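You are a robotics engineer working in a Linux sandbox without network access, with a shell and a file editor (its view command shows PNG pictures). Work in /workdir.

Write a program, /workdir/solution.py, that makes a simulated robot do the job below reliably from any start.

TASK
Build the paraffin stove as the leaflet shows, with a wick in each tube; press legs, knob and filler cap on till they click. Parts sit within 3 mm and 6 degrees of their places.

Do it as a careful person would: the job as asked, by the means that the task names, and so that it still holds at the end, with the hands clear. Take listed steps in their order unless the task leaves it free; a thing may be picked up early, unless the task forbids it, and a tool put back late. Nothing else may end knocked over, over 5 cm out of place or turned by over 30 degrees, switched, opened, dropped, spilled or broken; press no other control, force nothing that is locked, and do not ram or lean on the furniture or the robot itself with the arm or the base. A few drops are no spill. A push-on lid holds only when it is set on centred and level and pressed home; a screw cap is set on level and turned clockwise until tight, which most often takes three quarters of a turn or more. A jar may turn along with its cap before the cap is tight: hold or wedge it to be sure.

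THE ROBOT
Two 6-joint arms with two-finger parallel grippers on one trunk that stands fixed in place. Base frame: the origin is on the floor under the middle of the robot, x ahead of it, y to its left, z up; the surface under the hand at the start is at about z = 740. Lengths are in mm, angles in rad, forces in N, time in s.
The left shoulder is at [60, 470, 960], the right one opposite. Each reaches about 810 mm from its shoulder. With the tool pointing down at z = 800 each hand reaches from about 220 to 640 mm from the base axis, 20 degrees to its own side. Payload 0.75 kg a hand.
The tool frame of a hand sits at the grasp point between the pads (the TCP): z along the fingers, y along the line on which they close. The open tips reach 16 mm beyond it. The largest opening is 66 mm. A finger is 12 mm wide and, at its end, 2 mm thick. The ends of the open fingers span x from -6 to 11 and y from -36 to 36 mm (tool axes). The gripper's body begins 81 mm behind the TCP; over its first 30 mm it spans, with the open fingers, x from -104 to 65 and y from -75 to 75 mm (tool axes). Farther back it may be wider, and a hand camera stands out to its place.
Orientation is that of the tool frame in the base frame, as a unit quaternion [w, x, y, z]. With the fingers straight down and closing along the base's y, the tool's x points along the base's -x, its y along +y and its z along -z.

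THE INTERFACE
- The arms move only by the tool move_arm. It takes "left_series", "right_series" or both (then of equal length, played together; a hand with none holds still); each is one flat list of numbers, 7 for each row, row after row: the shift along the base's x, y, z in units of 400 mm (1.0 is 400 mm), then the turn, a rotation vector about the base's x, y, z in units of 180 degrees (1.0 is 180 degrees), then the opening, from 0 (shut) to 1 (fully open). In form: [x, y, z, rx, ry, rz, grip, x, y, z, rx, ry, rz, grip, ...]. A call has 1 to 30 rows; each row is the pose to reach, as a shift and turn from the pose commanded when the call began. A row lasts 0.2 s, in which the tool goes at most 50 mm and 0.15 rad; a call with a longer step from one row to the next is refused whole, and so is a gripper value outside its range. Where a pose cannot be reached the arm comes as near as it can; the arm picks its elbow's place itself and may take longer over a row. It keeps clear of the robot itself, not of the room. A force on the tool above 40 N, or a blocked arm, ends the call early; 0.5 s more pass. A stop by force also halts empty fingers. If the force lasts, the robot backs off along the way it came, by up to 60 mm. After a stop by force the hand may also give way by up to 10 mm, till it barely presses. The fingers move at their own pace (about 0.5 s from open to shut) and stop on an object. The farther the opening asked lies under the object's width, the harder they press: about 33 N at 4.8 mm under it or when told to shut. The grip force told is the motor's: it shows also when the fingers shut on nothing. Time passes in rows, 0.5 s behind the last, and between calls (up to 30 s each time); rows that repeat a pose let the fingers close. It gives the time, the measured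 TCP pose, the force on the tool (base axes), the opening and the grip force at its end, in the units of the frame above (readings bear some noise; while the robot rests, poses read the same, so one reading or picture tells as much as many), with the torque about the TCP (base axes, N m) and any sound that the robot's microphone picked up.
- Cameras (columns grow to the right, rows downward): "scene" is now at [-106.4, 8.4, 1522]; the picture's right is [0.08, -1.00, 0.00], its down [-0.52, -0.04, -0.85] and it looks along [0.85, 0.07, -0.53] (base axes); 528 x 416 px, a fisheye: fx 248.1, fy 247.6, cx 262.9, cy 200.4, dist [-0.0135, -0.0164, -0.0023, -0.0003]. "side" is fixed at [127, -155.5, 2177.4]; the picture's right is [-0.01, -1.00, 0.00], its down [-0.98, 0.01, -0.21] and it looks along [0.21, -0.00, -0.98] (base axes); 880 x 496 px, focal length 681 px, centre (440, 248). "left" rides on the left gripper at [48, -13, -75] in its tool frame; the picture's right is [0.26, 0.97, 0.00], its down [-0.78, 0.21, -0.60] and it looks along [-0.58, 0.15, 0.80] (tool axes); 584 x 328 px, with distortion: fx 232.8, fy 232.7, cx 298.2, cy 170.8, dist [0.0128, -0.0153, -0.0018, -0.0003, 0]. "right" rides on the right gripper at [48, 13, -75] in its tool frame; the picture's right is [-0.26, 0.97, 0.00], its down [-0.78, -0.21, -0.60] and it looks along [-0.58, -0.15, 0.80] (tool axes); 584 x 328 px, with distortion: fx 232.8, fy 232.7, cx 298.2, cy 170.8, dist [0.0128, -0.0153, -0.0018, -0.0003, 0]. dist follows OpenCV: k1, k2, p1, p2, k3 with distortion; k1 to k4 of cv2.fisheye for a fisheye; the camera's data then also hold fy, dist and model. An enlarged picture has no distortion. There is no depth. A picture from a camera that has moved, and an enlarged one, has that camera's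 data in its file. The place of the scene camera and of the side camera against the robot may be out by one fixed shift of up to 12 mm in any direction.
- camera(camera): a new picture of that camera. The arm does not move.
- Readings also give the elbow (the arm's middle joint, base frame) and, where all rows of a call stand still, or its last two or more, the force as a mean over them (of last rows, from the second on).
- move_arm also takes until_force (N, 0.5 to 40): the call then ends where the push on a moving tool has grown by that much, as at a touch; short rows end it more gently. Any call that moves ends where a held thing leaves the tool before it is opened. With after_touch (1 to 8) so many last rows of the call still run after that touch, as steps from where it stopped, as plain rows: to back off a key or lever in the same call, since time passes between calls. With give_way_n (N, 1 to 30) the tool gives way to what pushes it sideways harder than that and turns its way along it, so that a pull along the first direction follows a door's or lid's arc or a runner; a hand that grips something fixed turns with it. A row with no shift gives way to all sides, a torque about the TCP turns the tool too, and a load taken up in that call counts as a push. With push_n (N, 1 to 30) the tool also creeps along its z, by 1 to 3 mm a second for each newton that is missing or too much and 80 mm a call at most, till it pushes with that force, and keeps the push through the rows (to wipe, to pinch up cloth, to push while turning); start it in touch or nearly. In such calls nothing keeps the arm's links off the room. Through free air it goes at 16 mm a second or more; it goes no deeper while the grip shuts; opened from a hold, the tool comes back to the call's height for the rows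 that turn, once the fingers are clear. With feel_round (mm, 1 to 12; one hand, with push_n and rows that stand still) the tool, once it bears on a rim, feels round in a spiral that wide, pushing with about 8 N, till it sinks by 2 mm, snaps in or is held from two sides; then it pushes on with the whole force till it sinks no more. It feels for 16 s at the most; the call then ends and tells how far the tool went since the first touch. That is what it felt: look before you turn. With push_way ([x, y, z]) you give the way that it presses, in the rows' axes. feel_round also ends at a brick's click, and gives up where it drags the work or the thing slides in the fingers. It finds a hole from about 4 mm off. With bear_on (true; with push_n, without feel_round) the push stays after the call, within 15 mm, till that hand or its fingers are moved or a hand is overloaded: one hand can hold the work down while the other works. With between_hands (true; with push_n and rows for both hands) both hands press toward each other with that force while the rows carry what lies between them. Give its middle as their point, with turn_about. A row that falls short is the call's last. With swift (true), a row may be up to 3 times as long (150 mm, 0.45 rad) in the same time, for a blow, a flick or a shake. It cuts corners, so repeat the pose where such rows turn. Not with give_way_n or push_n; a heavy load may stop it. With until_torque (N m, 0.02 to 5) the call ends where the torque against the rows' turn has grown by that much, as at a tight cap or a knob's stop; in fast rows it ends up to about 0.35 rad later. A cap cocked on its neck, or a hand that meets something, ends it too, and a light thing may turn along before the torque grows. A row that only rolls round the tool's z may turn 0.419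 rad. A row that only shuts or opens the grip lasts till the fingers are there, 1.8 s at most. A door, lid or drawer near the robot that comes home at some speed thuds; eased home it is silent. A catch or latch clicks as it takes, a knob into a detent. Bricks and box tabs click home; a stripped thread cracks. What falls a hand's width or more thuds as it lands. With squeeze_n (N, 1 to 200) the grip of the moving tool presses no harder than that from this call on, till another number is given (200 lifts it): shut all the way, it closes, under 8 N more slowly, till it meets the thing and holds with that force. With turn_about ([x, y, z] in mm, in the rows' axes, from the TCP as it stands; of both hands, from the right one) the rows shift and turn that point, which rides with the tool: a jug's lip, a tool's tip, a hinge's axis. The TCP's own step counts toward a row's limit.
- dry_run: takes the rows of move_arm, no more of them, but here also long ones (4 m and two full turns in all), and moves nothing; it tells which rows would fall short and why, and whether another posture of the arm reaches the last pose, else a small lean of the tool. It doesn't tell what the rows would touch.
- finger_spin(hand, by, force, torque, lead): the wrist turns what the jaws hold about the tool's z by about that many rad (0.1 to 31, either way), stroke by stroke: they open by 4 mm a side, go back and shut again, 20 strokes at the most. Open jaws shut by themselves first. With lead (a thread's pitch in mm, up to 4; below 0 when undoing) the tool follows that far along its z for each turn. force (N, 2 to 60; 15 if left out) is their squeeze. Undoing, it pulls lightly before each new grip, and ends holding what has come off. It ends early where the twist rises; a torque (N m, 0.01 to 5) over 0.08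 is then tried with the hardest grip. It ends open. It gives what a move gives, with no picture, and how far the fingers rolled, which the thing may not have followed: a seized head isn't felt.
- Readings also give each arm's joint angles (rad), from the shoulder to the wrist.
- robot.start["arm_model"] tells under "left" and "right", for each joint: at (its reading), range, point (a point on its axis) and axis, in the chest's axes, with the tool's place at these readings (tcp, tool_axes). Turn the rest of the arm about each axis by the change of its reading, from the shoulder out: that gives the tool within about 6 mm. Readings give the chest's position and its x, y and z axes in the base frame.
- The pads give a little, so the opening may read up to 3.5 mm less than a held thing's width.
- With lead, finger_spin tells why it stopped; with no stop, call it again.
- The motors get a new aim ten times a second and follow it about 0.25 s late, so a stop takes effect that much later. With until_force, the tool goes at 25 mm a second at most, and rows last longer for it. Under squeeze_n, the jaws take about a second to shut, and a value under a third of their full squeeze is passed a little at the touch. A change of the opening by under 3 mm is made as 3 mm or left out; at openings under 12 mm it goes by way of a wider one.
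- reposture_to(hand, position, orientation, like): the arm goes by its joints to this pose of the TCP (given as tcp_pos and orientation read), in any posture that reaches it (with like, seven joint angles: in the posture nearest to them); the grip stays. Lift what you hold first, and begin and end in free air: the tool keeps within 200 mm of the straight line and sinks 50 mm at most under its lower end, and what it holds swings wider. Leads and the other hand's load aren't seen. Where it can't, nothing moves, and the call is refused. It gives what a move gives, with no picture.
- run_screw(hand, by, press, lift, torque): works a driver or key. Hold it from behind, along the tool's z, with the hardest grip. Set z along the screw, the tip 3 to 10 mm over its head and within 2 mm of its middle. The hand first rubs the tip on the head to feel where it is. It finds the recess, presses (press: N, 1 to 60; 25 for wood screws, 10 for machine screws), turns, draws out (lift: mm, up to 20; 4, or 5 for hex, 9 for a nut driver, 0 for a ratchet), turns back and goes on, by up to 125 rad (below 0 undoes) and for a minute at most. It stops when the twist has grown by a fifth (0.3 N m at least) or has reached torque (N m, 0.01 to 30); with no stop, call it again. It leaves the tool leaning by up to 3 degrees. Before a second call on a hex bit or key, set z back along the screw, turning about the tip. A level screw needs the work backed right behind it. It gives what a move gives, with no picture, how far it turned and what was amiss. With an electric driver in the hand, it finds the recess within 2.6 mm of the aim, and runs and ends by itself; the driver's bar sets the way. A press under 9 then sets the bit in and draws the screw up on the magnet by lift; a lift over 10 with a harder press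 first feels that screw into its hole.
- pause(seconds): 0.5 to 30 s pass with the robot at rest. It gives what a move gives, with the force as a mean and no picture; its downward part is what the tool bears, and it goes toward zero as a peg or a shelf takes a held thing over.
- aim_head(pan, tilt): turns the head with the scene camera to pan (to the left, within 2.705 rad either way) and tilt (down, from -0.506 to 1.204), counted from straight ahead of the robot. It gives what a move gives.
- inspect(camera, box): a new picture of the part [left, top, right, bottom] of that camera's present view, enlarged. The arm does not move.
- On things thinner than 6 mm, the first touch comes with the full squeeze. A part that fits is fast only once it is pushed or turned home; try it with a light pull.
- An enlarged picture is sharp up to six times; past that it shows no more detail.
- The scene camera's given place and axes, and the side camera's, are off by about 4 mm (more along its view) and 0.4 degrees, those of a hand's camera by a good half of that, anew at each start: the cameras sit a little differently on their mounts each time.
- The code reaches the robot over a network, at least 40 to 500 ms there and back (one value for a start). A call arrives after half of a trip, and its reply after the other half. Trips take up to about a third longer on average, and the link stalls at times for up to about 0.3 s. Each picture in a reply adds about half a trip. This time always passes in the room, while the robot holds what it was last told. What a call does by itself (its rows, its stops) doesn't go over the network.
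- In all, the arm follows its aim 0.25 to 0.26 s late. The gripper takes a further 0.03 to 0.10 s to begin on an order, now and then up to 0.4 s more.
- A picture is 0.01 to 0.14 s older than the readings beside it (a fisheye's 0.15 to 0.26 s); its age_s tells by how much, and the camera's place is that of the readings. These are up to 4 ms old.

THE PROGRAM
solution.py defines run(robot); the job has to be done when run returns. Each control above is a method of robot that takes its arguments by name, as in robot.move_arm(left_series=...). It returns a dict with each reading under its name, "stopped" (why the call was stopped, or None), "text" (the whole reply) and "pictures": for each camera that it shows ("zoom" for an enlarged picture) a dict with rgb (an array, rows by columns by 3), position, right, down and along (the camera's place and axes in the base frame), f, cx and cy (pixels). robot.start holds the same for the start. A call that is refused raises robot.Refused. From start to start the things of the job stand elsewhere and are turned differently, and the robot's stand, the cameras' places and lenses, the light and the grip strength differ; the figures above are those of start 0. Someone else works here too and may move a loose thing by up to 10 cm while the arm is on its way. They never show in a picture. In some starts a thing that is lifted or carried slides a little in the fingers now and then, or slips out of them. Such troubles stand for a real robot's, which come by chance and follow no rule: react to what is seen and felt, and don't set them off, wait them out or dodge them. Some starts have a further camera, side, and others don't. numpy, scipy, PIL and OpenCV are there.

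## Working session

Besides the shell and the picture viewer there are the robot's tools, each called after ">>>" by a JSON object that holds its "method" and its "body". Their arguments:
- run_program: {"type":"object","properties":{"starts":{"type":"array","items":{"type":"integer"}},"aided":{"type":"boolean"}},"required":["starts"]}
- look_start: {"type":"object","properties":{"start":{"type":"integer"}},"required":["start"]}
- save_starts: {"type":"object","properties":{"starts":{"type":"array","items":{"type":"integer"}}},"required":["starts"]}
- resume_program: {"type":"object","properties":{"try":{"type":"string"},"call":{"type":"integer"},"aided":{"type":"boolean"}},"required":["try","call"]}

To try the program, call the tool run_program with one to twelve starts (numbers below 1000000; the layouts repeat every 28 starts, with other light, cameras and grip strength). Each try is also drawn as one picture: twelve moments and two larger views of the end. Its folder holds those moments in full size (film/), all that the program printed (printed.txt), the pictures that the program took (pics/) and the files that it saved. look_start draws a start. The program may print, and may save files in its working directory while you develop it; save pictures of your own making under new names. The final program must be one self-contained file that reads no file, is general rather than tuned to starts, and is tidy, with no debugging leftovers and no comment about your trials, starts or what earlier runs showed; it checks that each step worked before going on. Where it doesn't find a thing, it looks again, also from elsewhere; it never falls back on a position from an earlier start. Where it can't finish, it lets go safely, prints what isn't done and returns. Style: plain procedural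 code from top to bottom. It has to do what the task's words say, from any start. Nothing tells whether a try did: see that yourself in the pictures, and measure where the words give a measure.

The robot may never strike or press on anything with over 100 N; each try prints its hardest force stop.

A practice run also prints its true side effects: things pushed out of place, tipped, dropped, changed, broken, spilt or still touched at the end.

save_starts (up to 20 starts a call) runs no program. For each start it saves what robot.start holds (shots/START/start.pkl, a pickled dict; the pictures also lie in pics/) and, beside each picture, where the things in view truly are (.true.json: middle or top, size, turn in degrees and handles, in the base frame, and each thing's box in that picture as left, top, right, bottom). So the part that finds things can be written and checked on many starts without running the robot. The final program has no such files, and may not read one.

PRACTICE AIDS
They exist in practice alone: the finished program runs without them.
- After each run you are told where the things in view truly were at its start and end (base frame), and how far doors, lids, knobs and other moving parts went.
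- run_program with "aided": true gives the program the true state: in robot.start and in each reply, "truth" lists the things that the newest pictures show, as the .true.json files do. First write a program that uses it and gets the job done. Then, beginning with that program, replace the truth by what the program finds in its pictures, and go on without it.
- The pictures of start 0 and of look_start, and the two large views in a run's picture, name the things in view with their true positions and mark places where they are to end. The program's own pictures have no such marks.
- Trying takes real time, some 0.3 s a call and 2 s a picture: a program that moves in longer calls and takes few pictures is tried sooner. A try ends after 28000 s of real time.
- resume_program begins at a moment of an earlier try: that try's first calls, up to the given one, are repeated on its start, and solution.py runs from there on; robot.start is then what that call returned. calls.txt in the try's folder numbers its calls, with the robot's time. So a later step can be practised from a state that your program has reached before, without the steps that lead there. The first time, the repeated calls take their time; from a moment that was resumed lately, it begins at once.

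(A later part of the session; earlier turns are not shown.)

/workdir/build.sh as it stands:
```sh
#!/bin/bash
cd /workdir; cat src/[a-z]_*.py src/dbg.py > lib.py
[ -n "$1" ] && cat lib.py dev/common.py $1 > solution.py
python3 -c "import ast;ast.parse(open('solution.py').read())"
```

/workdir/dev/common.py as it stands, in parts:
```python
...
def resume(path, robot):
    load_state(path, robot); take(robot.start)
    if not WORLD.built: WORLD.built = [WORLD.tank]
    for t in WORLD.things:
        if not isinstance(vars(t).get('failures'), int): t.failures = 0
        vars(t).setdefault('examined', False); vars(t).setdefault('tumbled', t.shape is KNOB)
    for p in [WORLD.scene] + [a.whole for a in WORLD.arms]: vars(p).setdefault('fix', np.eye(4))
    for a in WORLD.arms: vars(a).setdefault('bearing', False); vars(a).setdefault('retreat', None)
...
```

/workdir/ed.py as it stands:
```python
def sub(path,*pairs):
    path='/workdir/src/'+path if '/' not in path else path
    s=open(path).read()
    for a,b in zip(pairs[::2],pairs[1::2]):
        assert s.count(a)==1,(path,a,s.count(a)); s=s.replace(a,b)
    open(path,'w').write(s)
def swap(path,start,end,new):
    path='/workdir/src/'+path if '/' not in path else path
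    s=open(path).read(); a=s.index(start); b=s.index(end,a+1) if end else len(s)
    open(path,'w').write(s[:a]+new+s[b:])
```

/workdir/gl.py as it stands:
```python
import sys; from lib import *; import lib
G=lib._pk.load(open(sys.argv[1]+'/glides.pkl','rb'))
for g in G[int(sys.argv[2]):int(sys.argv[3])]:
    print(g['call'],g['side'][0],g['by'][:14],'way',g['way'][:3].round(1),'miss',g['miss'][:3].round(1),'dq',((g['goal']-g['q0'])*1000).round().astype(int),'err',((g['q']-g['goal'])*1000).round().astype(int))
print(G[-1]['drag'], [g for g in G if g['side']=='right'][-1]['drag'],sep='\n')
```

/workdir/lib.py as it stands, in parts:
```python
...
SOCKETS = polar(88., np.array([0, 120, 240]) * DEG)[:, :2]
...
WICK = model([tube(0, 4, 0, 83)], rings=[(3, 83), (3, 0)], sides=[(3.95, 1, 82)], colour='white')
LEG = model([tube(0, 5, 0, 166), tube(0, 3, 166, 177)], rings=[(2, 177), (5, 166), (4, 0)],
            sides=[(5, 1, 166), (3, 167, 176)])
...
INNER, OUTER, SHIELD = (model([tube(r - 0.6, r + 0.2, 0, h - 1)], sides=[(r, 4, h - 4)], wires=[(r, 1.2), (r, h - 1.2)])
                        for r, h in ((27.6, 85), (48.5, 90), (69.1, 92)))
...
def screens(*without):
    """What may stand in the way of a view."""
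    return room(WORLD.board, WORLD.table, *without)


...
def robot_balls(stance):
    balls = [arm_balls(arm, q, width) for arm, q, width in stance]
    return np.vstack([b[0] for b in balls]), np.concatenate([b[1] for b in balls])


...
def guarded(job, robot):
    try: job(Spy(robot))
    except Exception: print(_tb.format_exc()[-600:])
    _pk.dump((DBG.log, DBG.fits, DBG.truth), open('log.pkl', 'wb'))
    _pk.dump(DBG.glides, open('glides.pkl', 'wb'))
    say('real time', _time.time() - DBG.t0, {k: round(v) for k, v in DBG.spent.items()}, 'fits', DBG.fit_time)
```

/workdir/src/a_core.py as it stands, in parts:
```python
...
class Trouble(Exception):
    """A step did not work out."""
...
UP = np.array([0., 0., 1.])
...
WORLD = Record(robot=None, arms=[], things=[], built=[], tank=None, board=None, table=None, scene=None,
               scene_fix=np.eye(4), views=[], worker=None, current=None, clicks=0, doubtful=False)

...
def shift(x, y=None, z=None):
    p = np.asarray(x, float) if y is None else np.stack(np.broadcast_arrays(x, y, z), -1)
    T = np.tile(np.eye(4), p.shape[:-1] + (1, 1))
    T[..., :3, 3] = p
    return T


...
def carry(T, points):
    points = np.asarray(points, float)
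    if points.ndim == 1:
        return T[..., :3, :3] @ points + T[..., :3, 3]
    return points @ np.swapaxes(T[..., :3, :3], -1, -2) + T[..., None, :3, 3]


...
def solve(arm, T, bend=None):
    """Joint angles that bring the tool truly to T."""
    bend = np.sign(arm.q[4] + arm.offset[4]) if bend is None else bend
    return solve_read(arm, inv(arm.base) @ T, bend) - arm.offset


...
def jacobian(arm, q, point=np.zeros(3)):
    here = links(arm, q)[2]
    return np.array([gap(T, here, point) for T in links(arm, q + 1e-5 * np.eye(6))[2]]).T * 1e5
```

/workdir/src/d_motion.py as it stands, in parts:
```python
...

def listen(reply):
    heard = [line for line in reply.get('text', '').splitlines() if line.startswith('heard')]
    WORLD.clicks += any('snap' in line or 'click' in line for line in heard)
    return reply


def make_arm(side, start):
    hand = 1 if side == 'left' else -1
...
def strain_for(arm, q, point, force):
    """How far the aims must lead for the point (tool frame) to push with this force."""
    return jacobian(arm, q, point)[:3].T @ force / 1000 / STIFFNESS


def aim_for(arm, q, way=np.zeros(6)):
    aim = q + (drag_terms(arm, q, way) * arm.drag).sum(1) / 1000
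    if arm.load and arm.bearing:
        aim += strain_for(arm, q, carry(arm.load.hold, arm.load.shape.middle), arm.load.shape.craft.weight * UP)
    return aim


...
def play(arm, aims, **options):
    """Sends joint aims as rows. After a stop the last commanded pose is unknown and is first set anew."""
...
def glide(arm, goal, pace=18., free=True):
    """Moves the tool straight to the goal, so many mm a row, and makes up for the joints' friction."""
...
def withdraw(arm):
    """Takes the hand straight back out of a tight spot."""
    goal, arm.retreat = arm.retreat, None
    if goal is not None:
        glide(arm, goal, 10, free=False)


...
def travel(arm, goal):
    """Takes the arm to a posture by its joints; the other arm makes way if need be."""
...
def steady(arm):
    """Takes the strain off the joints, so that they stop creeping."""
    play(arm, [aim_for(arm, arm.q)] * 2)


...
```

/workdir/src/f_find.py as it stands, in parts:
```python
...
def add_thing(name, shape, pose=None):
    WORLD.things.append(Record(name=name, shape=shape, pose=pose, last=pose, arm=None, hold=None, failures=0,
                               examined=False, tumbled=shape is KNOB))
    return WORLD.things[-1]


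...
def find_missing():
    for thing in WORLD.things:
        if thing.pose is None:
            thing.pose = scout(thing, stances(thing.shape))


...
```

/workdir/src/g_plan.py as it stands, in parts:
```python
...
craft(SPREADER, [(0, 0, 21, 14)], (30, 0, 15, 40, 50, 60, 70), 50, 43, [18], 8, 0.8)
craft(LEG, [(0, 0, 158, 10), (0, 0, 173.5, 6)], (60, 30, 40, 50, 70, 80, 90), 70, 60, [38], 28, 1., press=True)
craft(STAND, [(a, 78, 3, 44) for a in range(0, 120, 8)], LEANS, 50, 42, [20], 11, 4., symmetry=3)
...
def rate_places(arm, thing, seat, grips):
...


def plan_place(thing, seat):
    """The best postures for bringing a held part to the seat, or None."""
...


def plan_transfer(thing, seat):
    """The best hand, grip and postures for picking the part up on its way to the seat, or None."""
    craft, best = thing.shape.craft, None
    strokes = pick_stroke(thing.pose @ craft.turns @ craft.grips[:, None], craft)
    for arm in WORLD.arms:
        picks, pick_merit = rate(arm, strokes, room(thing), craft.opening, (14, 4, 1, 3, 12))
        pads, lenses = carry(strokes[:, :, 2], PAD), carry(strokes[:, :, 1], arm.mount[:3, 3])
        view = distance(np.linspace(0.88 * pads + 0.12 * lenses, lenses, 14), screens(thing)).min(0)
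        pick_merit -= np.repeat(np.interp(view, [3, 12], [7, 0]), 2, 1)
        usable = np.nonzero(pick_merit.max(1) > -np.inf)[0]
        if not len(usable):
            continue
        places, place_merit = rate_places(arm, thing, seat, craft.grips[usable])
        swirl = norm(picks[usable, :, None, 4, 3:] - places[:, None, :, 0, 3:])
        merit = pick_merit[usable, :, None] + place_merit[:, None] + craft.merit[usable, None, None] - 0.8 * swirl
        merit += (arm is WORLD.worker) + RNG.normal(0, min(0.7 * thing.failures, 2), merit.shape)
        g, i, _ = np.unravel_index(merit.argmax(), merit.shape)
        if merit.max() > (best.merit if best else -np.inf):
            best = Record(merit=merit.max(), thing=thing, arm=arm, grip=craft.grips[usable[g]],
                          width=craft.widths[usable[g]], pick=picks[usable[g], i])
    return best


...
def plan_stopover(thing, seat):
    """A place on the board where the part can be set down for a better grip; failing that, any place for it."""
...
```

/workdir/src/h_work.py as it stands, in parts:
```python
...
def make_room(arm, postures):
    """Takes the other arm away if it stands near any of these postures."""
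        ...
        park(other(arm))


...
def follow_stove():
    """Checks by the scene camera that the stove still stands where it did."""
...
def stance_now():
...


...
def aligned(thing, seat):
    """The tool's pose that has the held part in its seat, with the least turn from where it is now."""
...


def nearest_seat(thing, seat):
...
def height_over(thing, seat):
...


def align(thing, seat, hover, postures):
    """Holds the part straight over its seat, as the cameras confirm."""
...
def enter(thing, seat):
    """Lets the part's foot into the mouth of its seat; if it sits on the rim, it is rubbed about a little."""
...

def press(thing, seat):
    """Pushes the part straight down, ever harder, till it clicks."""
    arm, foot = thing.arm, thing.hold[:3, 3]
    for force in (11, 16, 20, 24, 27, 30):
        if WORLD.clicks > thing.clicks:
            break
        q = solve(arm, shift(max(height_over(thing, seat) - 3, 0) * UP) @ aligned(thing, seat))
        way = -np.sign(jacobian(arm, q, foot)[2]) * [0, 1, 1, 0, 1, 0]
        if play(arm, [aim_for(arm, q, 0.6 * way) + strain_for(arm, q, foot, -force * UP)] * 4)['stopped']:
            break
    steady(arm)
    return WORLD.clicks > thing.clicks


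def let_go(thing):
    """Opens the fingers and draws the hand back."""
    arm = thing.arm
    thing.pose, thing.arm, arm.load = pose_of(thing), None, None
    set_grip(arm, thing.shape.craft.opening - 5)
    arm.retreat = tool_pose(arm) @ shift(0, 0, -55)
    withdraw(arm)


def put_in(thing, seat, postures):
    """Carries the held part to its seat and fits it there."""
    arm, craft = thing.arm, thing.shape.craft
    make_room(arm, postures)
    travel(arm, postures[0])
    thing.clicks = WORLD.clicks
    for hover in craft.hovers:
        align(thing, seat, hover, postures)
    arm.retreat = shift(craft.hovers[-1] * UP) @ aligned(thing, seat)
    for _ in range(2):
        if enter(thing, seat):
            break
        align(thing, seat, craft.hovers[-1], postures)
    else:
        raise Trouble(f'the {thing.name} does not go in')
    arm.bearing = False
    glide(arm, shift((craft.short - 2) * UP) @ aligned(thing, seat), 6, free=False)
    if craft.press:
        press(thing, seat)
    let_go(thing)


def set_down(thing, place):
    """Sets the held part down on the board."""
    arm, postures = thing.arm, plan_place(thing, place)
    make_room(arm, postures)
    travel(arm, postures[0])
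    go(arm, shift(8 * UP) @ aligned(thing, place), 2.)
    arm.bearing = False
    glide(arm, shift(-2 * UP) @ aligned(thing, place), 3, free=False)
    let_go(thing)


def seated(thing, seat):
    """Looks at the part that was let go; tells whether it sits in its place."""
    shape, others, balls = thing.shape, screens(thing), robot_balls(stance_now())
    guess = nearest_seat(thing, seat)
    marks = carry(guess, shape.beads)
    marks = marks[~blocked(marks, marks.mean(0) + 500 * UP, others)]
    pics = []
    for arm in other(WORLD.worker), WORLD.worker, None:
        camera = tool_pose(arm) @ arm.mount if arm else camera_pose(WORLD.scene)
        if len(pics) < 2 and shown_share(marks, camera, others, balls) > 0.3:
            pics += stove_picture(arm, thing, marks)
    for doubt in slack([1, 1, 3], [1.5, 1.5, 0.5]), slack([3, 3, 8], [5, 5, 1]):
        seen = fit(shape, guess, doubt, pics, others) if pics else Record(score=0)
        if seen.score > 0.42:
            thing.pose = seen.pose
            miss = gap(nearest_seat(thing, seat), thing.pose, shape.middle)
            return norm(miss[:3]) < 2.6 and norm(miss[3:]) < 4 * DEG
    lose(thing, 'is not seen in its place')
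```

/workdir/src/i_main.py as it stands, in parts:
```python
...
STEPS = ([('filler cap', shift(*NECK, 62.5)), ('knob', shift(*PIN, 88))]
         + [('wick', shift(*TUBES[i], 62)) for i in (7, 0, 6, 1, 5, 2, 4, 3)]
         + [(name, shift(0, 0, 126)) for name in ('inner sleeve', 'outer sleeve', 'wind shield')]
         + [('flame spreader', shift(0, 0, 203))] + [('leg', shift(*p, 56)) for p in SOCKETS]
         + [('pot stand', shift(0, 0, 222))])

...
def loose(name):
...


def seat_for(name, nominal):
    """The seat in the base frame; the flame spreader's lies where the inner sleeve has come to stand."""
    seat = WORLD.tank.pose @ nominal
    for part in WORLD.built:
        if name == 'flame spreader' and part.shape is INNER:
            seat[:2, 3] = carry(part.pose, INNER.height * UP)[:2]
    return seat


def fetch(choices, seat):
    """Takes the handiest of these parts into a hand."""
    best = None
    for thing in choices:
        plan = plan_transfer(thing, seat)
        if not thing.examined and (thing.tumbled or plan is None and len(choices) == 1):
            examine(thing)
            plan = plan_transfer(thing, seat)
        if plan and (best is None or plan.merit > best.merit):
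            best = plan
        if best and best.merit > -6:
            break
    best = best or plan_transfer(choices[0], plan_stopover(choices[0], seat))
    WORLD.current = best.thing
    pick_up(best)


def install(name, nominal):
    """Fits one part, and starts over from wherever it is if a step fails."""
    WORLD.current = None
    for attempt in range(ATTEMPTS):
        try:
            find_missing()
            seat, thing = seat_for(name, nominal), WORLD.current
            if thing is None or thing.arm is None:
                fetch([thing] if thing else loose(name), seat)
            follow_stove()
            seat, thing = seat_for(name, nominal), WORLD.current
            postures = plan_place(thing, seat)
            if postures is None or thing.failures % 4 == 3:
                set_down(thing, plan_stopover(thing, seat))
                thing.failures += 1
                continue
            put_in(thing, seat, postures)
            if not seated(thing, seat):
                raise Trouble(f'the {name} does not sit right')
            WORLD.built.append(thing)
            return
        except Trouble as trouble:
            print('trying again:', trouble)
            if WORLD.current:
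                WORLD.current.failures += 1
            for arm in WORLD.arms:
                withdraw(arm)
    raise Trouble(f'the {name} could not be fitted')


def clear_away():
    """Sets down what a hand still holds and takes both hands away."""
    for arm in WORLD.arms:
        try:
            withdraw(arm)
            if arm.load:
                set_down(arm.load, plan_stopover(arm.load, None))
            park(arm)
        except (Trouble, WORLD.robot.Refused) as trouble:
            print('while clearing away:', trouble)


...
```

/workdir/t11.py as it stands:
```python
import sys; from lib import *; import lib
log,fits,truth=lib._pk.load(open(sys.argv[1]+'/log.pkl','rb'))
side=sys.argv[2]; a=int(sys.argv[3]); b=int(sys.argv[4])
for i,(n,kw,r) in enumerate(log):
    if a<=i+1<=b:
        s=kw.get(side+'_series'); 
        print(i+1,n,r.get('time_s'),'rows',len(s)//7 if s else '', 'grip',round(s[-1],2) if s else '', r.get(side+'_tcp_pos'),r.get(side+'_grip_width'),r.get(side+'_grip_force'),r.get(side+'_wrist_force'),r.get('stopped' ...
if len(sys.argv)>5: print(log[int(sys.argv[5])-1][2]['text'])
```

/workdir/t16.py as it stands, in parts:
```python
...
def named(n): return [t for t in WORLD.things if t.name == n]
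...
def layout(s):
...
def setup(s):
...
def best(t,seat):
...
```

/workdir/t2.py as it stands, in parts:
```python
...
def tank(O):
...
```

View /workdir/runs/022_start11/film.png

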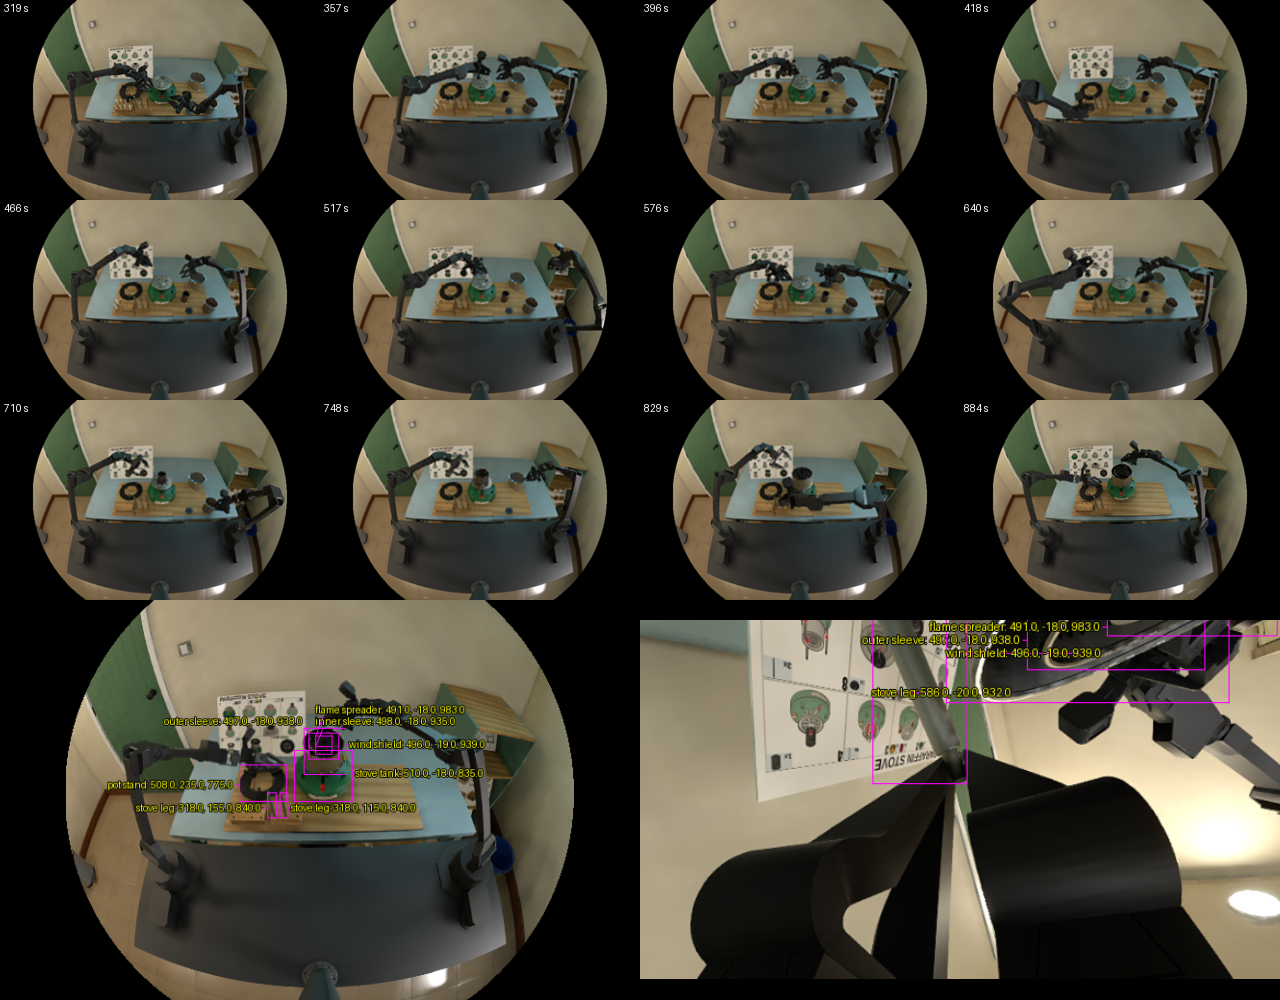

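```bash
cd /workdir && python3 - <<'E'
from ed import *
sub('a_core.py','current=None, clicks=0, doubtful=False','current=None, doubtful=False')
sub('d_motion.py','''def listen(reply):
    heard = [line for line in reply.get('text', '').splitlines() if line.startswith('heard')]
    WORLD.clicks += any('snap' in line or 'click' in line for line in heard)
    return reply
''','''def listen(reply):
    """A click tells that the press-on part in work is fast; from then on it must not be pulled."""
    heard = ' '.join(line for line in reply.get('text', '').splitlines() if line.startswith('heard'))
    if WORLD.current and WORLD.current.shape.craft.press and ('snap' in heard or 'click' in heard):
        WORLD.current.fast = True
    return reply
''')
sub('f_find.py','examined=False, tumbled','examined=False, fast=False, tumbled')
sub('g_plan.py','70, 60, [38], 28, 1.','70, 54, [32], 22, 1.')
sub('i_main.py','shift(*p, 56)','shift(*p, 62)','shift(0, 0, 222)','shift(0, 0, 228)')
swap('h_work.py','def press(thing, seat):','def let_go(thing):','''def press(thing, seat):
    """Pushes the part straight down, ever harder, till it clicks."""
    arm, foot = thing.arm, thing.hold[:3, 3]
    for force in (11, 16, 20, 24, 27, 30):
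        if thing.fast:
            break
        q = solve(arm, shift(max(height_over(thing, seat) - 3, 0) * UP) @ aligned(thing, seat))
        way = -np.sign(jacobian(arm, q, foot)[2]) * [0, 1, 1, 0, 1, 0]
        if play(arm, [aim_for(arm, q, 0.6 * way) + strain_for(arm, q, foot, -force * UP)] * 4)['stopped']:
            break
    steady(arm)
    return thing.fast


''')
swap('h_work.py','def put_in(thing, seat, postures):','def set_down(thing, place):','''def put_in(thing, seat, postures):
    """Carries the held part to its seat and fits it there."""
    arm, craft = thing.arm, thing.shape.craft
    make_room(arm, postures)
    travel(arm, postures[0])
    for hover in craft.hovers + craft.hovers[-1:]:
        align(thing, seat, hover, postures)
        if hover > craft.hovers[-1]:
            continue
        arm.retreat = shift(hover * UP) @ aligned(thing, seat)
        if enter(thing, seat) or thing.fast:
            arm.bearing = False
            glide(arm, shift((craft.short - 2) * UP) @ aligned(thing, seat), 6, free=False)
            if not craft.press or press(thing, seat):
                return let_go(thing)
    raise Trouble(f'the {thing.name} does not go home')


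''')
sub('h_work.py','''    shape, others, balls = thing.shape, screens(thing), robot_balls(stance_now())
    guess = nearest_seat(thing, seat)
''','''    shape, others, balls = thing.shape, screens(thing), robot_balls(stance_now())
    guess = nearest_seat(thing, seat)
''')
swap('i_main.py','def seat_for(name, nominal):','def fetch(','''def seat_for(name, nominal):
    """The seat in the base frame; the flame spreader's follows the inner sleeve half way."""
    seat = WORLD.tank.pose @ nominal
    for part in WORLD.built:
        if name == 'flame spreader' and part.shape is INNER:
            seat[:2, 3] = (seat[:2, 3] + carry(part.pose, INNER.height * UP)[:2]) / 2
    return seat


''')
swap('i_main.py','def install(name, nominal):','def clear_away():','''def back_off():
    """Takes the hands out of tight spots; a part that has clicked stays where it is."""
    for arm in WORLD.arms:
        try:
            if arm.load and arm.load.fast:
                let_go(arm.load)
            withdraw(arm)
        except Trouble as trouble:
            print('while backing off:', trouble)


def attempt(name, nominal):
    """One go at a part, from wherever it is; tells whether the part then sits in its place."""
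    find_missing()
    thing = WORLD.current
    if thing is None or thing.arm is None:
        fetch([thing] if thing else loose(name), seat_for(name, nominal))
    follow_stove()
    seat, thing = seat_for(name, nominal), WORLD.current
    postures = plan_place(thing, seat)
    if postures is None or thing.failures % 4 == 3:
        set_down(thing, plan_stopover(thing, seat))
        return False
    put_in(thing, seat, postures)
    return thing.fast or seated(thing, seat)


def install(name, nominal):
    """Fits one part, and starts over if a step fails."""
    WORLD.current = None
    for _ in range(ATTEMPTS):
        try:
            done = attempt(name, nominal)
        except Trouble as trouble:
            print('trying again:', trouble)
            back_off()
            done = WORLD.current is not None and WORLD.current.fast
        thing = WORLD.current
        if done:
            if thing.fast or thing.shape is WICK:
                thing.pose = seat_for(name, nominal)
            return WORLD.built.append(thing)
        if thing:
            thing.failures += 1
    raise Trouble(f'the {name} could not be fitted')


''')
sub('i_main.py','''    for arm in WORLD.arms:
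        try:
            withdraw(arm)
            if arm.load:
                set_down''','''    back_off()
    for arm in WORLD.arms:
        try:
            if arm.load:
                set_down''')
sub('/workdir/dev/common.py',"vars(t).setdefault('examined', False);","vars(t).setdefault('examined', False); vars(t).setdefault('fast', False);")
E
cat > dev/e9.py <<'E'
ATTEMPTS = 3
def job(robot):
    resume('/workdir/runs/022_start11/s14_255.state', robot)
    for step in STEPS[len(WORLD.built) - 1:]: install(*step)
    clear_away()
def run(robot): guarded(job, robot)
E
./build.sh dev/e9.py; sed -n '545,548p' runs/022_start11/calls.txt
```

```text
545 817.4 s inspect
546 818.0 s inspect
547 820.0 s reposture_to
548 821.4 s reposture_to
```

>>> {"method": "resume_program", "body": {"try": "runs/022_start11", "call": 546}}

```text
start 11: the program ran to its end; ended at 927 s after 67 calls; force stops 0; side effects: none; picture: runs/023_start11/film.png
truly, at the start (base frame, mm): stove tank middle [480.0, -20.0, 819.0], turned -90.0 degrees; glass fibre wick middle [318.0, 315.0, 793.0], turned -90.0 degrees; glass fibre wick middle [318.0, 279.0, 793.0], turned -90.0 degrees; glass fibre wick middle [318.0, 243.0, 793.0], turned -90.0 degrees; glass fibre wick middle [318.0, 207.0, 793.0], turned -90.0 degrees; glass fibre wick middle [363.0, 315.0, 793.0], turned -90.0 degrees; glass fibre wick middle [363.0, 279.0, 793.0], turned -90.0 degrees; glass fibre wick middle [363.0, 243.0, 793.0], turned -90.0 degrees; glass fibre wick middle [363.0, 207.0, 793.0], turned -90.0 degrees; inner sleeve middle [413.0, -195.0, 794.0], turned -90.0 degrees; outer sleeve middle [323.0, -374.0, 797.0], turned -140.0 degrees; wind shield middle [582.0, -323.0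, 798.0], turned -105.0 degrees; flame spreader middle [310.0, -219.0, 766.0], turned -168.0 degrees; pot stand middle [508.0, 235.0, 775.0], turned -90.0 degrees; stove leg middle [318.0, 155.0, 840.0], turned -90.0 degrees; stove leg middle [318.0, 115.0, 840.0], turned -90.0 degrees
truly, at the end (base frame, mm): stove tank middle [480.0, -20.0, 819.0], turned -91.0 degrees; glass fibre wick middle [448.0, -35.0, 855.0], turned -153.0 degrees; glass fibre wick middle [468.0, -55.0, 855.0], turned -90.0 degrees; glass fibre wick middle [497.0, -56.0, 855.0], turned -135.0 degrees; glass fibre wick middle [519.0, -36.0, 855.0], turned -121.0 degrees; glass fibre wick middle [447.0, -5.0, 855.0], turned -116.0 degrees; glass fibre wick middle [468.0, 16.0, 855.0], turned -91.0 degrees; glass fibre wick middle [498.0, 15.0, 855.0], turned -16.0 degrees; glass fibre wick middle [519.0, -5.0, 855.0], turned -1.0 degrees; inner sleeve middle [484.0, -20.0, 920.0], turned -60.0 degrees; outer sleeve middle [484.0, -20.0, 923.0], turned -129.0 degrees; wind shield middle [483.0, -21.0, 924.0], turned -97.0 degrees; flame spreader middle [485.0, -20.0, 969.0], turned -123.0 degrees; pot stand middle [508.0, 235.0, 775.0], turned -90.0 degrees; stove leg middle [318.0, 155.0, 840.0], turned -90.0 degrees; stove leg middle [317.0, 115.0, 840.0], turned -90.0 degrees
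[5]   fit1 LEG [5] sc 0.65 n 57 [2.04 1.3  1.73] [-0.61  0.94 -0.  ]
[7]   fit2 LEG [5, 7] sc 0.59 n 112 [-1.28 -1.1   0.19] [-0.1   0.21  0.  ]
[10] pick_up leg right -1.3 t70d h174 width 4.5 [1.3, 7.2, -1.2]
[11]   fit3 STOVE [11] sc 0.81 n 496 [0.59 0.06 0.  ] [-0.    0.   -0.39]
[20]   fit4 STOVE [20] sc 0.79 n 184 [-0.96  0.21  0.21] [0.03 0.05 0.21]
[20]   fit5 LEG [20] sc 0.94 n 35 [ 0.35 -1.72  0.01] [-1.06 -0.27  0.01]
[23]   fit6 STOVE [23] sc 0.80 n 124 [-0.93  0.09  0.41] [0.09 0.06 0.05]
[23]   fit7 LEG [20, 23] sc 0.92 n 95 [ 0.05 -2.22 -0.02] [ 0.53 -0.45  0.03]
[23] measure [ 3.95 -1.93 35.43] [-0.93 -0.65]
[26] enter True [ 0.08 -0.48 12.24] [0.01 0.34] [5.3, 2.7, -1.5]
[28] SOUND heard: snap
[29] press True [0.07 0.65 0.89] [-0.05  0.05]
[31] === DONE leg 15 time 867.8 real 461.76
[31] state s15_31
[36]   fit8 LEG [36] sc 0.65 n 71 [ 0.49 -0.53  0.74] [ 0.22 -0.09 -0.  ]
[38]   fit9 LEG [36, 38] sc 0.65 n 166 [-0.18 -0.03  0.77] [ 0.25 -0.28 -0.  ]
trying again: the fingers missed the leg
[47]   fit10 LEG [47] sc 0.62 n 91 [-0.17  0.44  0.  ] [ 0.09 -0.13  0.  ]
[49]   fit11 LEG [47, 49] sc 0.63 n 189 [-0.37 -0.32  0.25] [-0.19  0.23  0.  ]
trying again: the fingers missed the leg
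[60]   fit12 LEG [60] sc 0.76 n 99 [ 0.71 -0.11 -0.11] [-0.04 -0.17 -0.  ]
[62]   fit13 LEG [60, 62] sc 0.76 n 195 [-0.36 -0.07 -0.11] [-0.18  0.27 -0.  ]
trying again: the fingers missed the leg
  try: job(Spy(robot))
         ~~~^^^^^^^^^^^^
  File "solution.py", line 1894, in job
    for step in STEPS[len(WORLD.built) - 1:]: install(*step)
                                              ~~~~~~~^^^^^^^
  File "solution.py", line 1883, in install
    _install(name, nominal); say('=== DONE', name, len(WORLD.built) - 1, 'time', DBG.now, 'real', _time.time() - DBG.t0); save_state(f's{len(WORLD.built) - 1}_{DBG.calls}')
    ~~~~~~~~^^^^^^^^^^^^^^^
  File "solution.py", line 1748, in install
    raise Trouble(f'the {name} could not be fitted')
<run_path>.Trouble: the leg could not be fitted

[66] real time 532.86 {'reposture_to': 30, 'move_arm': 94, 'inspect': 6} fits 1.35
```

```bash
cd /workdir && python3 t11.py runs/023_start11 left 32 66; python3 gl.py runs/023_start11 32 66
```

```text
32 reposture_to 870.3 rows  grip  [528.3, 134.0, 908.0] 66.1 0.0 [1.4, 0.1, -1.3] None
33 reposture_to 872.5 rows  grip  [528.2, 133.8, 908.3] 66.1 0.1 [0.2, 0.1, -0.7] None
34 reposture_to 874.6 rows  grip  [528.1, 133.8, 908.3] 66.1 0.1 [3.7, -1.4, -0.4] None
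35 move_arm 876.4 rows  grip  [528.1, 133.8, 908.2] 66.1 0.0 [3.9, -1.4, -0.2] None
36 inspect None rows  grip  None None None None None
37 move_arm 878.6 rows  grip  [528.0, 133.9, 908.2] 66.1 0.0 [1.8, -0.4, -0.4] None
38 inspect None rows  grip  None None None None None
39 move_arm 880.7 rows  grip  [527.9, 133.9, 908.1] 66.1 0.0 [2.4, -0.2, -1.0] None
40 move_arm 882.0 rows  grip  [527.9, 133.9, 908.1] 66.1 0.1 [1.8, -0.7, -0.5] None
41 move_arm 883.4 rows  grip  [527.9, 134.0, 908.1] 66.1 0.1 [1.1, -0.8, -0.4] None
42 move_arm 885.2 rows  grip  [527.8, 134.0, 908.2] 66.1 0.1 [1.6, -0.4, -0.2] None
43 move_arm 887.0 rows  grip  [527.8, 134.0, 908.2] 66.1 0.1 [2.3, -1.0, -0.2] None
44 move_arm 889.6 rows  grip  [527.8, 134.0, 908.2] 66.1 0.1 [1.3, -0.7, 0.0] None
45 reposture_to 891.7 rows  grip  [527.8, 134.0, 908.3] 66.1 0.0 [1.2, -0.1, -0.1] None
46 move_arm 893.4 rows  grip  [527.8, 134.0, 908.3] 66.1 0.1 [1.6, -0.9, -0.4] None
47 inspect None rows  grip  None None None None None
48 move_arm 895.8 rows  grip  [527.8, 134.0, 908.4] 66.1 0.1 [1.0, -0.6, -1.1] None
49 inspect None rows  grip  None None None None None
50 move_arm 898.0 rows  grip  [527.8, 134.0, 908.4] 66.1 0.1 [1.7, -0.4, -1.3] None
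51 move_arm 899.7 rows  grip  [527.8, 134.0, 908.5] 66.1 0.0 [1.8, -0.3, -0.8] None
52 move_arm 901.5 rows  grip  [527.8, 134.1, 908.5] 66.1 0.0 [1.2, -0.7, -1.4] None
53 move_arm 904.0 rows  grip  [527.8, 134.0, 908.6] 66.1 0.1 [1.7, 0.4, 0.6] None
54 reposture_to 906.6 rows  grip  [527.9, 134.0, 908.6] 66.1 0.1 [0.2, 0.0, -0.1] None
55 reposture_to 908.3 rows  grip  [527.8, 134.0, 908.7] 66.1 0.0 [-0.2, 0.4, 1.3] None
56 reposture_to 910.6 rows  grip  [433.8, 120.9, 970.9] 66.1 0.1 [-0.8, 0.0, -7.5] None
57 reposture_to 912.6 rows  grip  [436.6, 193.4, 1122.5] 66.1 0.1 [1.1, 1.1, -7.7] None
58 reposture_to 914.2 rows  grip  [265.2, 66.5, 967.6] 66.1 0.0 [-0.5, -2.7, 3.8] None
59 move_arm 916.0 rows 5 grip 0.38 [265.0, 67.4, 966.7] 25.2 0.1 [0.9, -4.5, -1.6] None
60 inspect None rows  grip  None None None None None
61 move_arm 918.2 rows 5 grip 0.38 [289.9, 92.7, 936.7] 25.2 0.1 [-0.2, 1.4, -2.5] None
62 inspect None rows  grip  None None None None None
63 move_arm 920.3 rows 4 grip 0.38 [302.1, 106.1, 920.3] 25.2 0.0 [0.6, -0.1, -1.5] None
64 move_arm 922.1 rows 5 grip 0.0 [301.9, 106.1, 920.3] 8.4 33.3 [-0.8, -0.9, 0.0] None
65 move_arm 924.1 rows 5 grip 0.38 [301.8, 106.0, 920.4] 25.5 0.0 [0.3, -0.2, -0.5] None
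66 move_arm 927.0 rows 10 grip 0.38 [264.3, 68.0, 965.8] 25.5 0.1 [-1.7, 7.6, -3.5] None
[[ -0.12   0.     2.91   0.  ]
 [  4.88 -29.3    8.08  14.91]
 [  3.33  -9.87   4.14   4.17]
 [  0.5   -3.14   5.89   1.44]
 [ -0.5   -3.29   4.35   0.12]
 [ -1.24   0.     3.46   0.  ]]
[[  2.19   0.     4.86   0.  ]
 [  0.95 -23.91   7.82  12.95]
 [ -4.93  -2.46  12.31   0.01]
 [  0.7   -2.86   4.78   1.04]
 [ -1.85  -1.32   4.63   0.16]
 [  0.37   0.     6.48   0.  ]]
```

```bash
cd /workdir && python3 t11.py runs/023_start11 right 38 53; python3 - <<'E'
from ed import *
sub('g_plan.py','[(0, 0, 158, 10), (0, 0, 173.5, 6)]','[(0, 0, 161, 10), (0, 0, 176, 6)]')
E
./build.sh; cat > t20.py <<'E'
from t16 import *
for s in sorted(range(28),key=lambda s:tuple(layout(s)['stove tank'][::-1])):
    xy=setup(s); T=WORLD.tank.pose; out=[]
    for n in ('inner sleeve','outer sleeve','wind shield'): named(n)[0].pose=T@shift(0,0,126)
    named('flame spreader')[0].pose=T@shift(0,0,203)
    t=named('leg')[0]; G=LEG.craft.grips
    for p in SOCKETS:
        o=[]
        for sel in (LEG.craft.widths>8,LEG.craft.widths<8):
            o.append('/'.join('--' if v==-np.inf else f'{v:.0f}' for v in [rate_places(a,t,T@shift(*p,62),G[sel])[1].max() for a in WORLD.arms]))
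        out.append(' '.join(o))
    for t,p in zip(named('leg'),SOCKETS): t.pose=T@shift(*p,62)
    out.append('st '+best(named('pot stand')[0],T@shift(0,0,228)))
    print(s,xy.astype(int),' | '.join(out))
E
python3 t20.py
```

```text
38 inspect None rows  grip  None None None None None
39 move_arm 880.7 rows 4 grip 0.38 [296.3, 120.1, 921.9] 24.8 0.1 [1.1, 6.8, -1.0] None
40 move_arm 882.0 rows 3 grip 0.38 [297.3, 117.5, 918.7] 24.8 0.1 [-0.3, -6.4, -2.5] None
41 move_arm 883.4 rows 3 grip 0.38 [295.5, 119.3, 923.6] 24.8 0.0 [-2.7, -9.3, -0.8] None
42 move_arm 885.2 rows 5 grip 0.0 [295.5, 119.5, 923.9] 8.4 33.0 [0.4, 0.2, 1.4] None
43 move_arm 887.0 rows 5 grip 0.38 [295.0, 120.5, 924.2] 25.5 0.0 [1.4, -0.5, -2.2] None
44 move_arm 889.6 rows 9 grip 0.38 [240.3, 91.2, 954.0] 25.5 0.0 [-0.4, -1.0, -0.7] None
45 reposture_to 891.7 rows  grip  [252.2, 92.7, 966.2] 25.5 0.1 [-0.6, -1.7, -6.8] None
46 move_arm 893.4 rows 5 grip 0.38 [252.1, 93.8, 967.3] 25.5 0.1 [-1.0, -6.3, -1.2] None
47 inspect None rows  grip  None None None None None
48 move_arm 895.8 rows 5 grip 0.38 [282.5, 110.1, 943.5] 25.5 0.2 [2.1, 6.8, 0.5] None
49 inspect None rows  grip  None None None None None
50 move_arm 898.0 rows 4 grip 0.38 [298.1, 120.2, 927.5] 25.5 0.0 [-0.9, -3.7, -0.4] None
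51 move_arm 899.7 rows 5 grip 0.0 [297.9, 120.9, 927.8] 8.4 32.9 [0.9, -3.9, -0.5] None
52 move_arm 901.5 rows 5 grip 0.38 [297.7, 120.5, 927.7] 25.5 0.0 [0.4, 1.1, -1.1] None
53 move_arm 904.0 rows 9 grip 0.38 [250.7, 94.0, 966.3] 25.5 0.0 [0.7, 0.5, -1.2] None
0 [ 482 -171] --/0 --/0 | 0/0 0/0 | --/0 --/0 | st --/0
3 [ 483 -113] --/-1 -11/0 | 0/-1 0/0 | --/0 -5/0 | st -2/0
2 [ 482 -109] --/-1 -11/0 | 0/-1 0/0 | --/0 -4/0 | st -2/0
22 [490 -99] --/-2 -10/0 | 0/-1 0/0 | --/0 -4/0 | st -1/-0
17 [485 -71] --/-3 -3/0 | 0/-1 0/0 | -9/0 -1/0 | st -0/-0
25 [494 -71] --/-3 -4/0 | 0/-1 0/0 | -10/0 -1/0 | st -0/-0
7 [480 -70] --/-3 -3/0 | 0/-1 0/0 | -9/0 -1/0 | st -0/-0
10 [492 -64] --/-4 -3/0 | 0/-1 0/0 | -7/0 -1/0 | st -0/-0
12 [485 -63] --/-3 -3/0 | 0/-1 0/0 | -6/0 -1/0 | st -0/-0
4 [486 -56] --/-4 -3/0 | 0/-1 0/0 | -6/0 -0/0 | st -0/-0
6 [490 -55] --/-4 -3/0 | 0/-1 0/0 | -6/0 -0/0 | st -0/-0
16 [522 -55] --/-5 -5/0 | 0/-1 0/0 | -7/0 -1/0 | st -1/-0
9 [488 -34] --/-3 -2/0 | 0/-2 0/0 | -3/0 0/0 | st -0/-0
13 [534 -22] --/-- -3/-1 | 0/-2 0/0 | -4/0 -0/0 | st -0/-0
11 [480 -20] -7/-4 -0/0 | 0/-2 0/0 | -2/0 0/0 | st -0/-0
15 [530 -20] --/-- -3/-1 | 0/-2 0/0 | -3/0 -0/0 | st -0/-0
20 [530 -20] --/-- -3/-1 | 0/-2 0/0 | -3/0 -0/0 | st -0/-0
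26 [530 -20] --/-- -3/-1 | 0/-2 0/0 | -3/0 -0/0 | st -0/-0
24 [528  -2] --/-- -1/-1 | 0/-2 0/0 | -3/0 0/0 | st -0/-0
1 [532   6] --/-- -1/-2 | 0/-2 0/0 | -2/0 0/0 | st -0/-0
23 [480  28] -3/-- -0/-1 | 0/-3 0/0 | -2/0 0/0 | st -0/-0
8 [490  28] -4/-- -0/-2 | 0/-3 0/-0 | -2/0 0/0 | st -0/-0
21 [489  35] -4/-- -0/-2 | 0/-4 0/-0 | -1/0 0/0 | st -0/-0
14 [529  42] -6/-- -1/-- | 0/-6 0/-1 | -2/0 0/0 | st -0/-0
18 [542  42] -9/-- -1/-- | 0/-7 0/-2 | -2/0 0/0 | st -0/-1
27 [486  44] -3/-- 0/-2 | 0/-5 0/-0 | -1/0 0/0 | st -0/-0
19 [480  45] -3/-- 0/-2 | 0/-4 0/-0 | -1/0 0/0 | st -0/-0
5 [484  55] -2/-- 0/-3 | 0/-6 0/-0 | -1/0 0/0 | st -0/-0
```

```bash
cd /workdir && python3 - <<'E'
from ed import *
sub('g_plan.py','[(0, 0, 161, 10), (0, 0, 176, 6)]','[(0, 0, 161, 10), (0, 0, 175.5, 7.5)]')
E
sed -i 's#022_start11/s14_255#023_start11/s15_31#' dev/e9.py; ./build.sh dev/e9.py; sed -n '576,579p' runs/023_start11/calls.txt
```

```text
576 865.5 s move_arm
577 867.8 s move_arm
578 870.3 s reposture_to
579 872.5 s reposture_to
```

>>> {"method": "resume_program", "body": {"try": "runs/023_start11", "call": 577}}

```text
start 11: the program ran to its end; ended at 1058 s after 120 calls; force stops 0; side effects: none; picture: runs/024_start11/film.png
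truly, at the start (base frame, mm): stove tank middle [480.0, -20.0, 819.0], turned -90.0 degrees; glass fibre wick middle [318.0, 315.0, 793.0], turned -90.0 degrees; glass fibre wick middle [318.0, 279.0, 793.0], turned -90.0 degrees; glass fibre wick middle [318.0, 243.0, 793.0], turned -90.0 degrees; glass fibre wick middle [318.0, 207.0, 793.0], turned -90.0 degrees; glass fibre wick middle [363.0, 315.0, 793.0], turned -90.0 degrees; glass fibre wick middle [363.0, 279.0, 793.0], turned -90.0 degrees; glass fibre wick middle [363.0, 243.0, 793.0], turned -90.0 degrees; glass fibre wick middle [363.0, 207.0, 793.0], turned -90.0 degrees; inner sleeve middle [413.0, -195.0, 794.0], turned -90.0 degrees; outer sleeve middle [323.0, -374.0, 797.0], turned -140.0 degrees; wind shield middle [582.0, -323.0, 798.0], turned -105.0 degrees; flame spreader middle [310.0, -219.0, 766.0], turned -168.0 degrees; pot stand middle [508.0, 235.0, 775.0], turned -90.0 degrees; stove leg middle [318.0, 155.0, 840.0], turned -90.0 degrees; stove leg middle [318.0, 115.0, 840.0], turned -90.0 degrees
truly, at the end (base frame, mm): stove tank middle [480.0, -20.0, 819.0], turned -90.0 degrees; glass fibre wick middle [448.0, -35.0, 855.0], turned -153.0 degrees; inner sleeve middle [484.0, -20.0, 920.0], turned -60.0 degrees; outer sleeve middle [484.0, -20.0, 923.0], turned -129.0 degrees; wind shield middle [483.0, -21.0, 924.0], turned -97.0 degrees; flame spreader middle [485.0, -20.0, 969.0], turned -123.0 degrees; pot stand middle [483.0, -19.0, 991.0], turned -91.0 degrees; stove leg middle [438.0, -96.0, 903.0], turned -110.0 degrees; stove leg middle [440.0, 56.0, 903.0], turned -105.0 degrees; stove leg middle [571.0, -21.0, 903.0], turned -61.0 degrees; filler cap middle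 [528.0, -100.0, 822.0], turned 142.0 degrees; lever knob middle [375.0, -19.0, 852.0], turned -106.0 degrees
]   fit15 LEG [47, 53, 57] sc 0.61 n 178 [-0.38 -3.79  1.39] [-0.21 -0.26 -0.  ]
[62]   fit16 STOVE [62] sc 0.66 n 198 [-0.17  0.04  0.33] [0.26 0.05 0.09]
[62]   fit17 LEG [47, 53, 57, 62] sc 0.53 n 236 [ 0.1  -1.85  0.66] [-1.19  1.16 -0.31]
[62]   fit18 LEG [47, 53, 57, 62] sc 0.54 n 235 [ 0.41 -1.75  1.71] [-1.23  1.42 -1.48]
[62] measure [-4.8 -2.4 39.6] [1.42 0.54]
[72] enter False [ 5.12  8.98 24.95] [-0.88 -1.09] [-2.4, -1.5, 2.7]
[75]   fit19 STOVE [75] sc 0.57 n 175 [ 0.4   0.69 -0.92] [-0.29  0.08  0.04]
[75]   fit20 LEG [75] sc 0.87 n 60 [ 1.55 -2.94  0.05] [-1.77 -1.19  0.07]
[79]   fit21 STOVE [79] sc 0.81 n 129 [ 0.37 -0.56 -0.  ] [ 0.19 -0.14 -0.05]
[79]   fit22 LEG [75, 79] sc 0.89 n 101 [ 2.84 -2.86  0.05] [-2.05 -0.8  -0.03]
[79] measure [ 4.64 -4.92 31.77] [-0.76  1.77]
[81]   fit23 STOVE [81] sc 0.81 n 703 [-0.89 -0.07  1.23] [-0.24  0.25 -0.35]
[82]   fit24 STOVE [82] sc 0.77 n 132 [ 0.33 -0.54  0.01] [ 0.19 -0.18 -0.03]
[82]   fit25 LEG [81, 82] sc 0.79 n 122 [ 0.86 -0.58 -1.08] [-0.05  0.09  0.08]
[82] measure [ 1.03 -1.15 29.25] [0.11 0.21]
[87] enter True [ 0.2   0.59 14.1 ] [-0.14 -0.06] [-1.1, -2.1, -1.7]
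[89] SOUND heard: snap
[90] press True [1.03 0.15 2.68] [ 0.06 -0.4 ]
[92] === DONE leg 17 time 1016.4 real 300.36
[92] state s17_92
[96]   fit26 STAND [96] sc 0.70 n 193 [-0.59  0.47  1.54] [0.24 0.11 0.04]
[98]   fit27 STAND [96, 98] sc 0.69 n 335 [ 0.07  0.1  -0.09] [-0.12  0.02  0.  ]
[102] pick_up pot stand left -4.7 t40u h3 width 45.5 [-0.5, 0.2, -4.3]
[103]   fit28 STOVE [103] sc 0.78 n 1058 [ 0.45 -0.02  0.  ] [-0.    0.    0.01]
[108]   fit29 STOVE [108] sc 0.76 n 521 [-1.1   0.09  1.25] [-0.03  0.09 -0.11]
[109]   fit30 STOVE [109] sc 0.71 n 109 [-0.11  0.39  0.95] [ 0.   -0.04 -0.05]
[110]   fit31 STOVE [110] sc 0.62 n 315 [-0.56 -0.27  0.26] [-0.03 -0.09 -0.21]
[110]   fit32 STAND [108, 109, 110] sc 0.72 n 547 [-0.48  1.36 -0.93] [-0.57  0.1   0.21]
[110] measure [ 0.52 -1.9  23.76] [-0.23  1.12]
[112] enter True [ 0.52 -0.01  4.63] [0.13 0.36] [-1.0, 0.5, -4.1]
[116]   fit33 STOVE [116] sc 0.60 n 129 [-0.63 -0.69 -0.14] [-0.21 -0.08 -0.19]
[117]   fit34 STOVE [117] sc 0.77 n 212 [-0.16 -0.08  0.5 ] [-0.22  0.21 -0.07]
[117]   fit35 STAND [116, 117] sc 0.62 n 342 [-0.36  0.78 -1.77] [-0.18  0.01 -0.11]
[117] seated True pot stand [-0.36  0.74 -1.77] [0.01 0.18]
[117] === DONE pot stand 18 time 1051.1 real 348.46
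[117] state s18_117
[120] real time 352.29 {'reposture_to': 57, 'move_arm': 198, 'inspect': 19} fits 5.1
```

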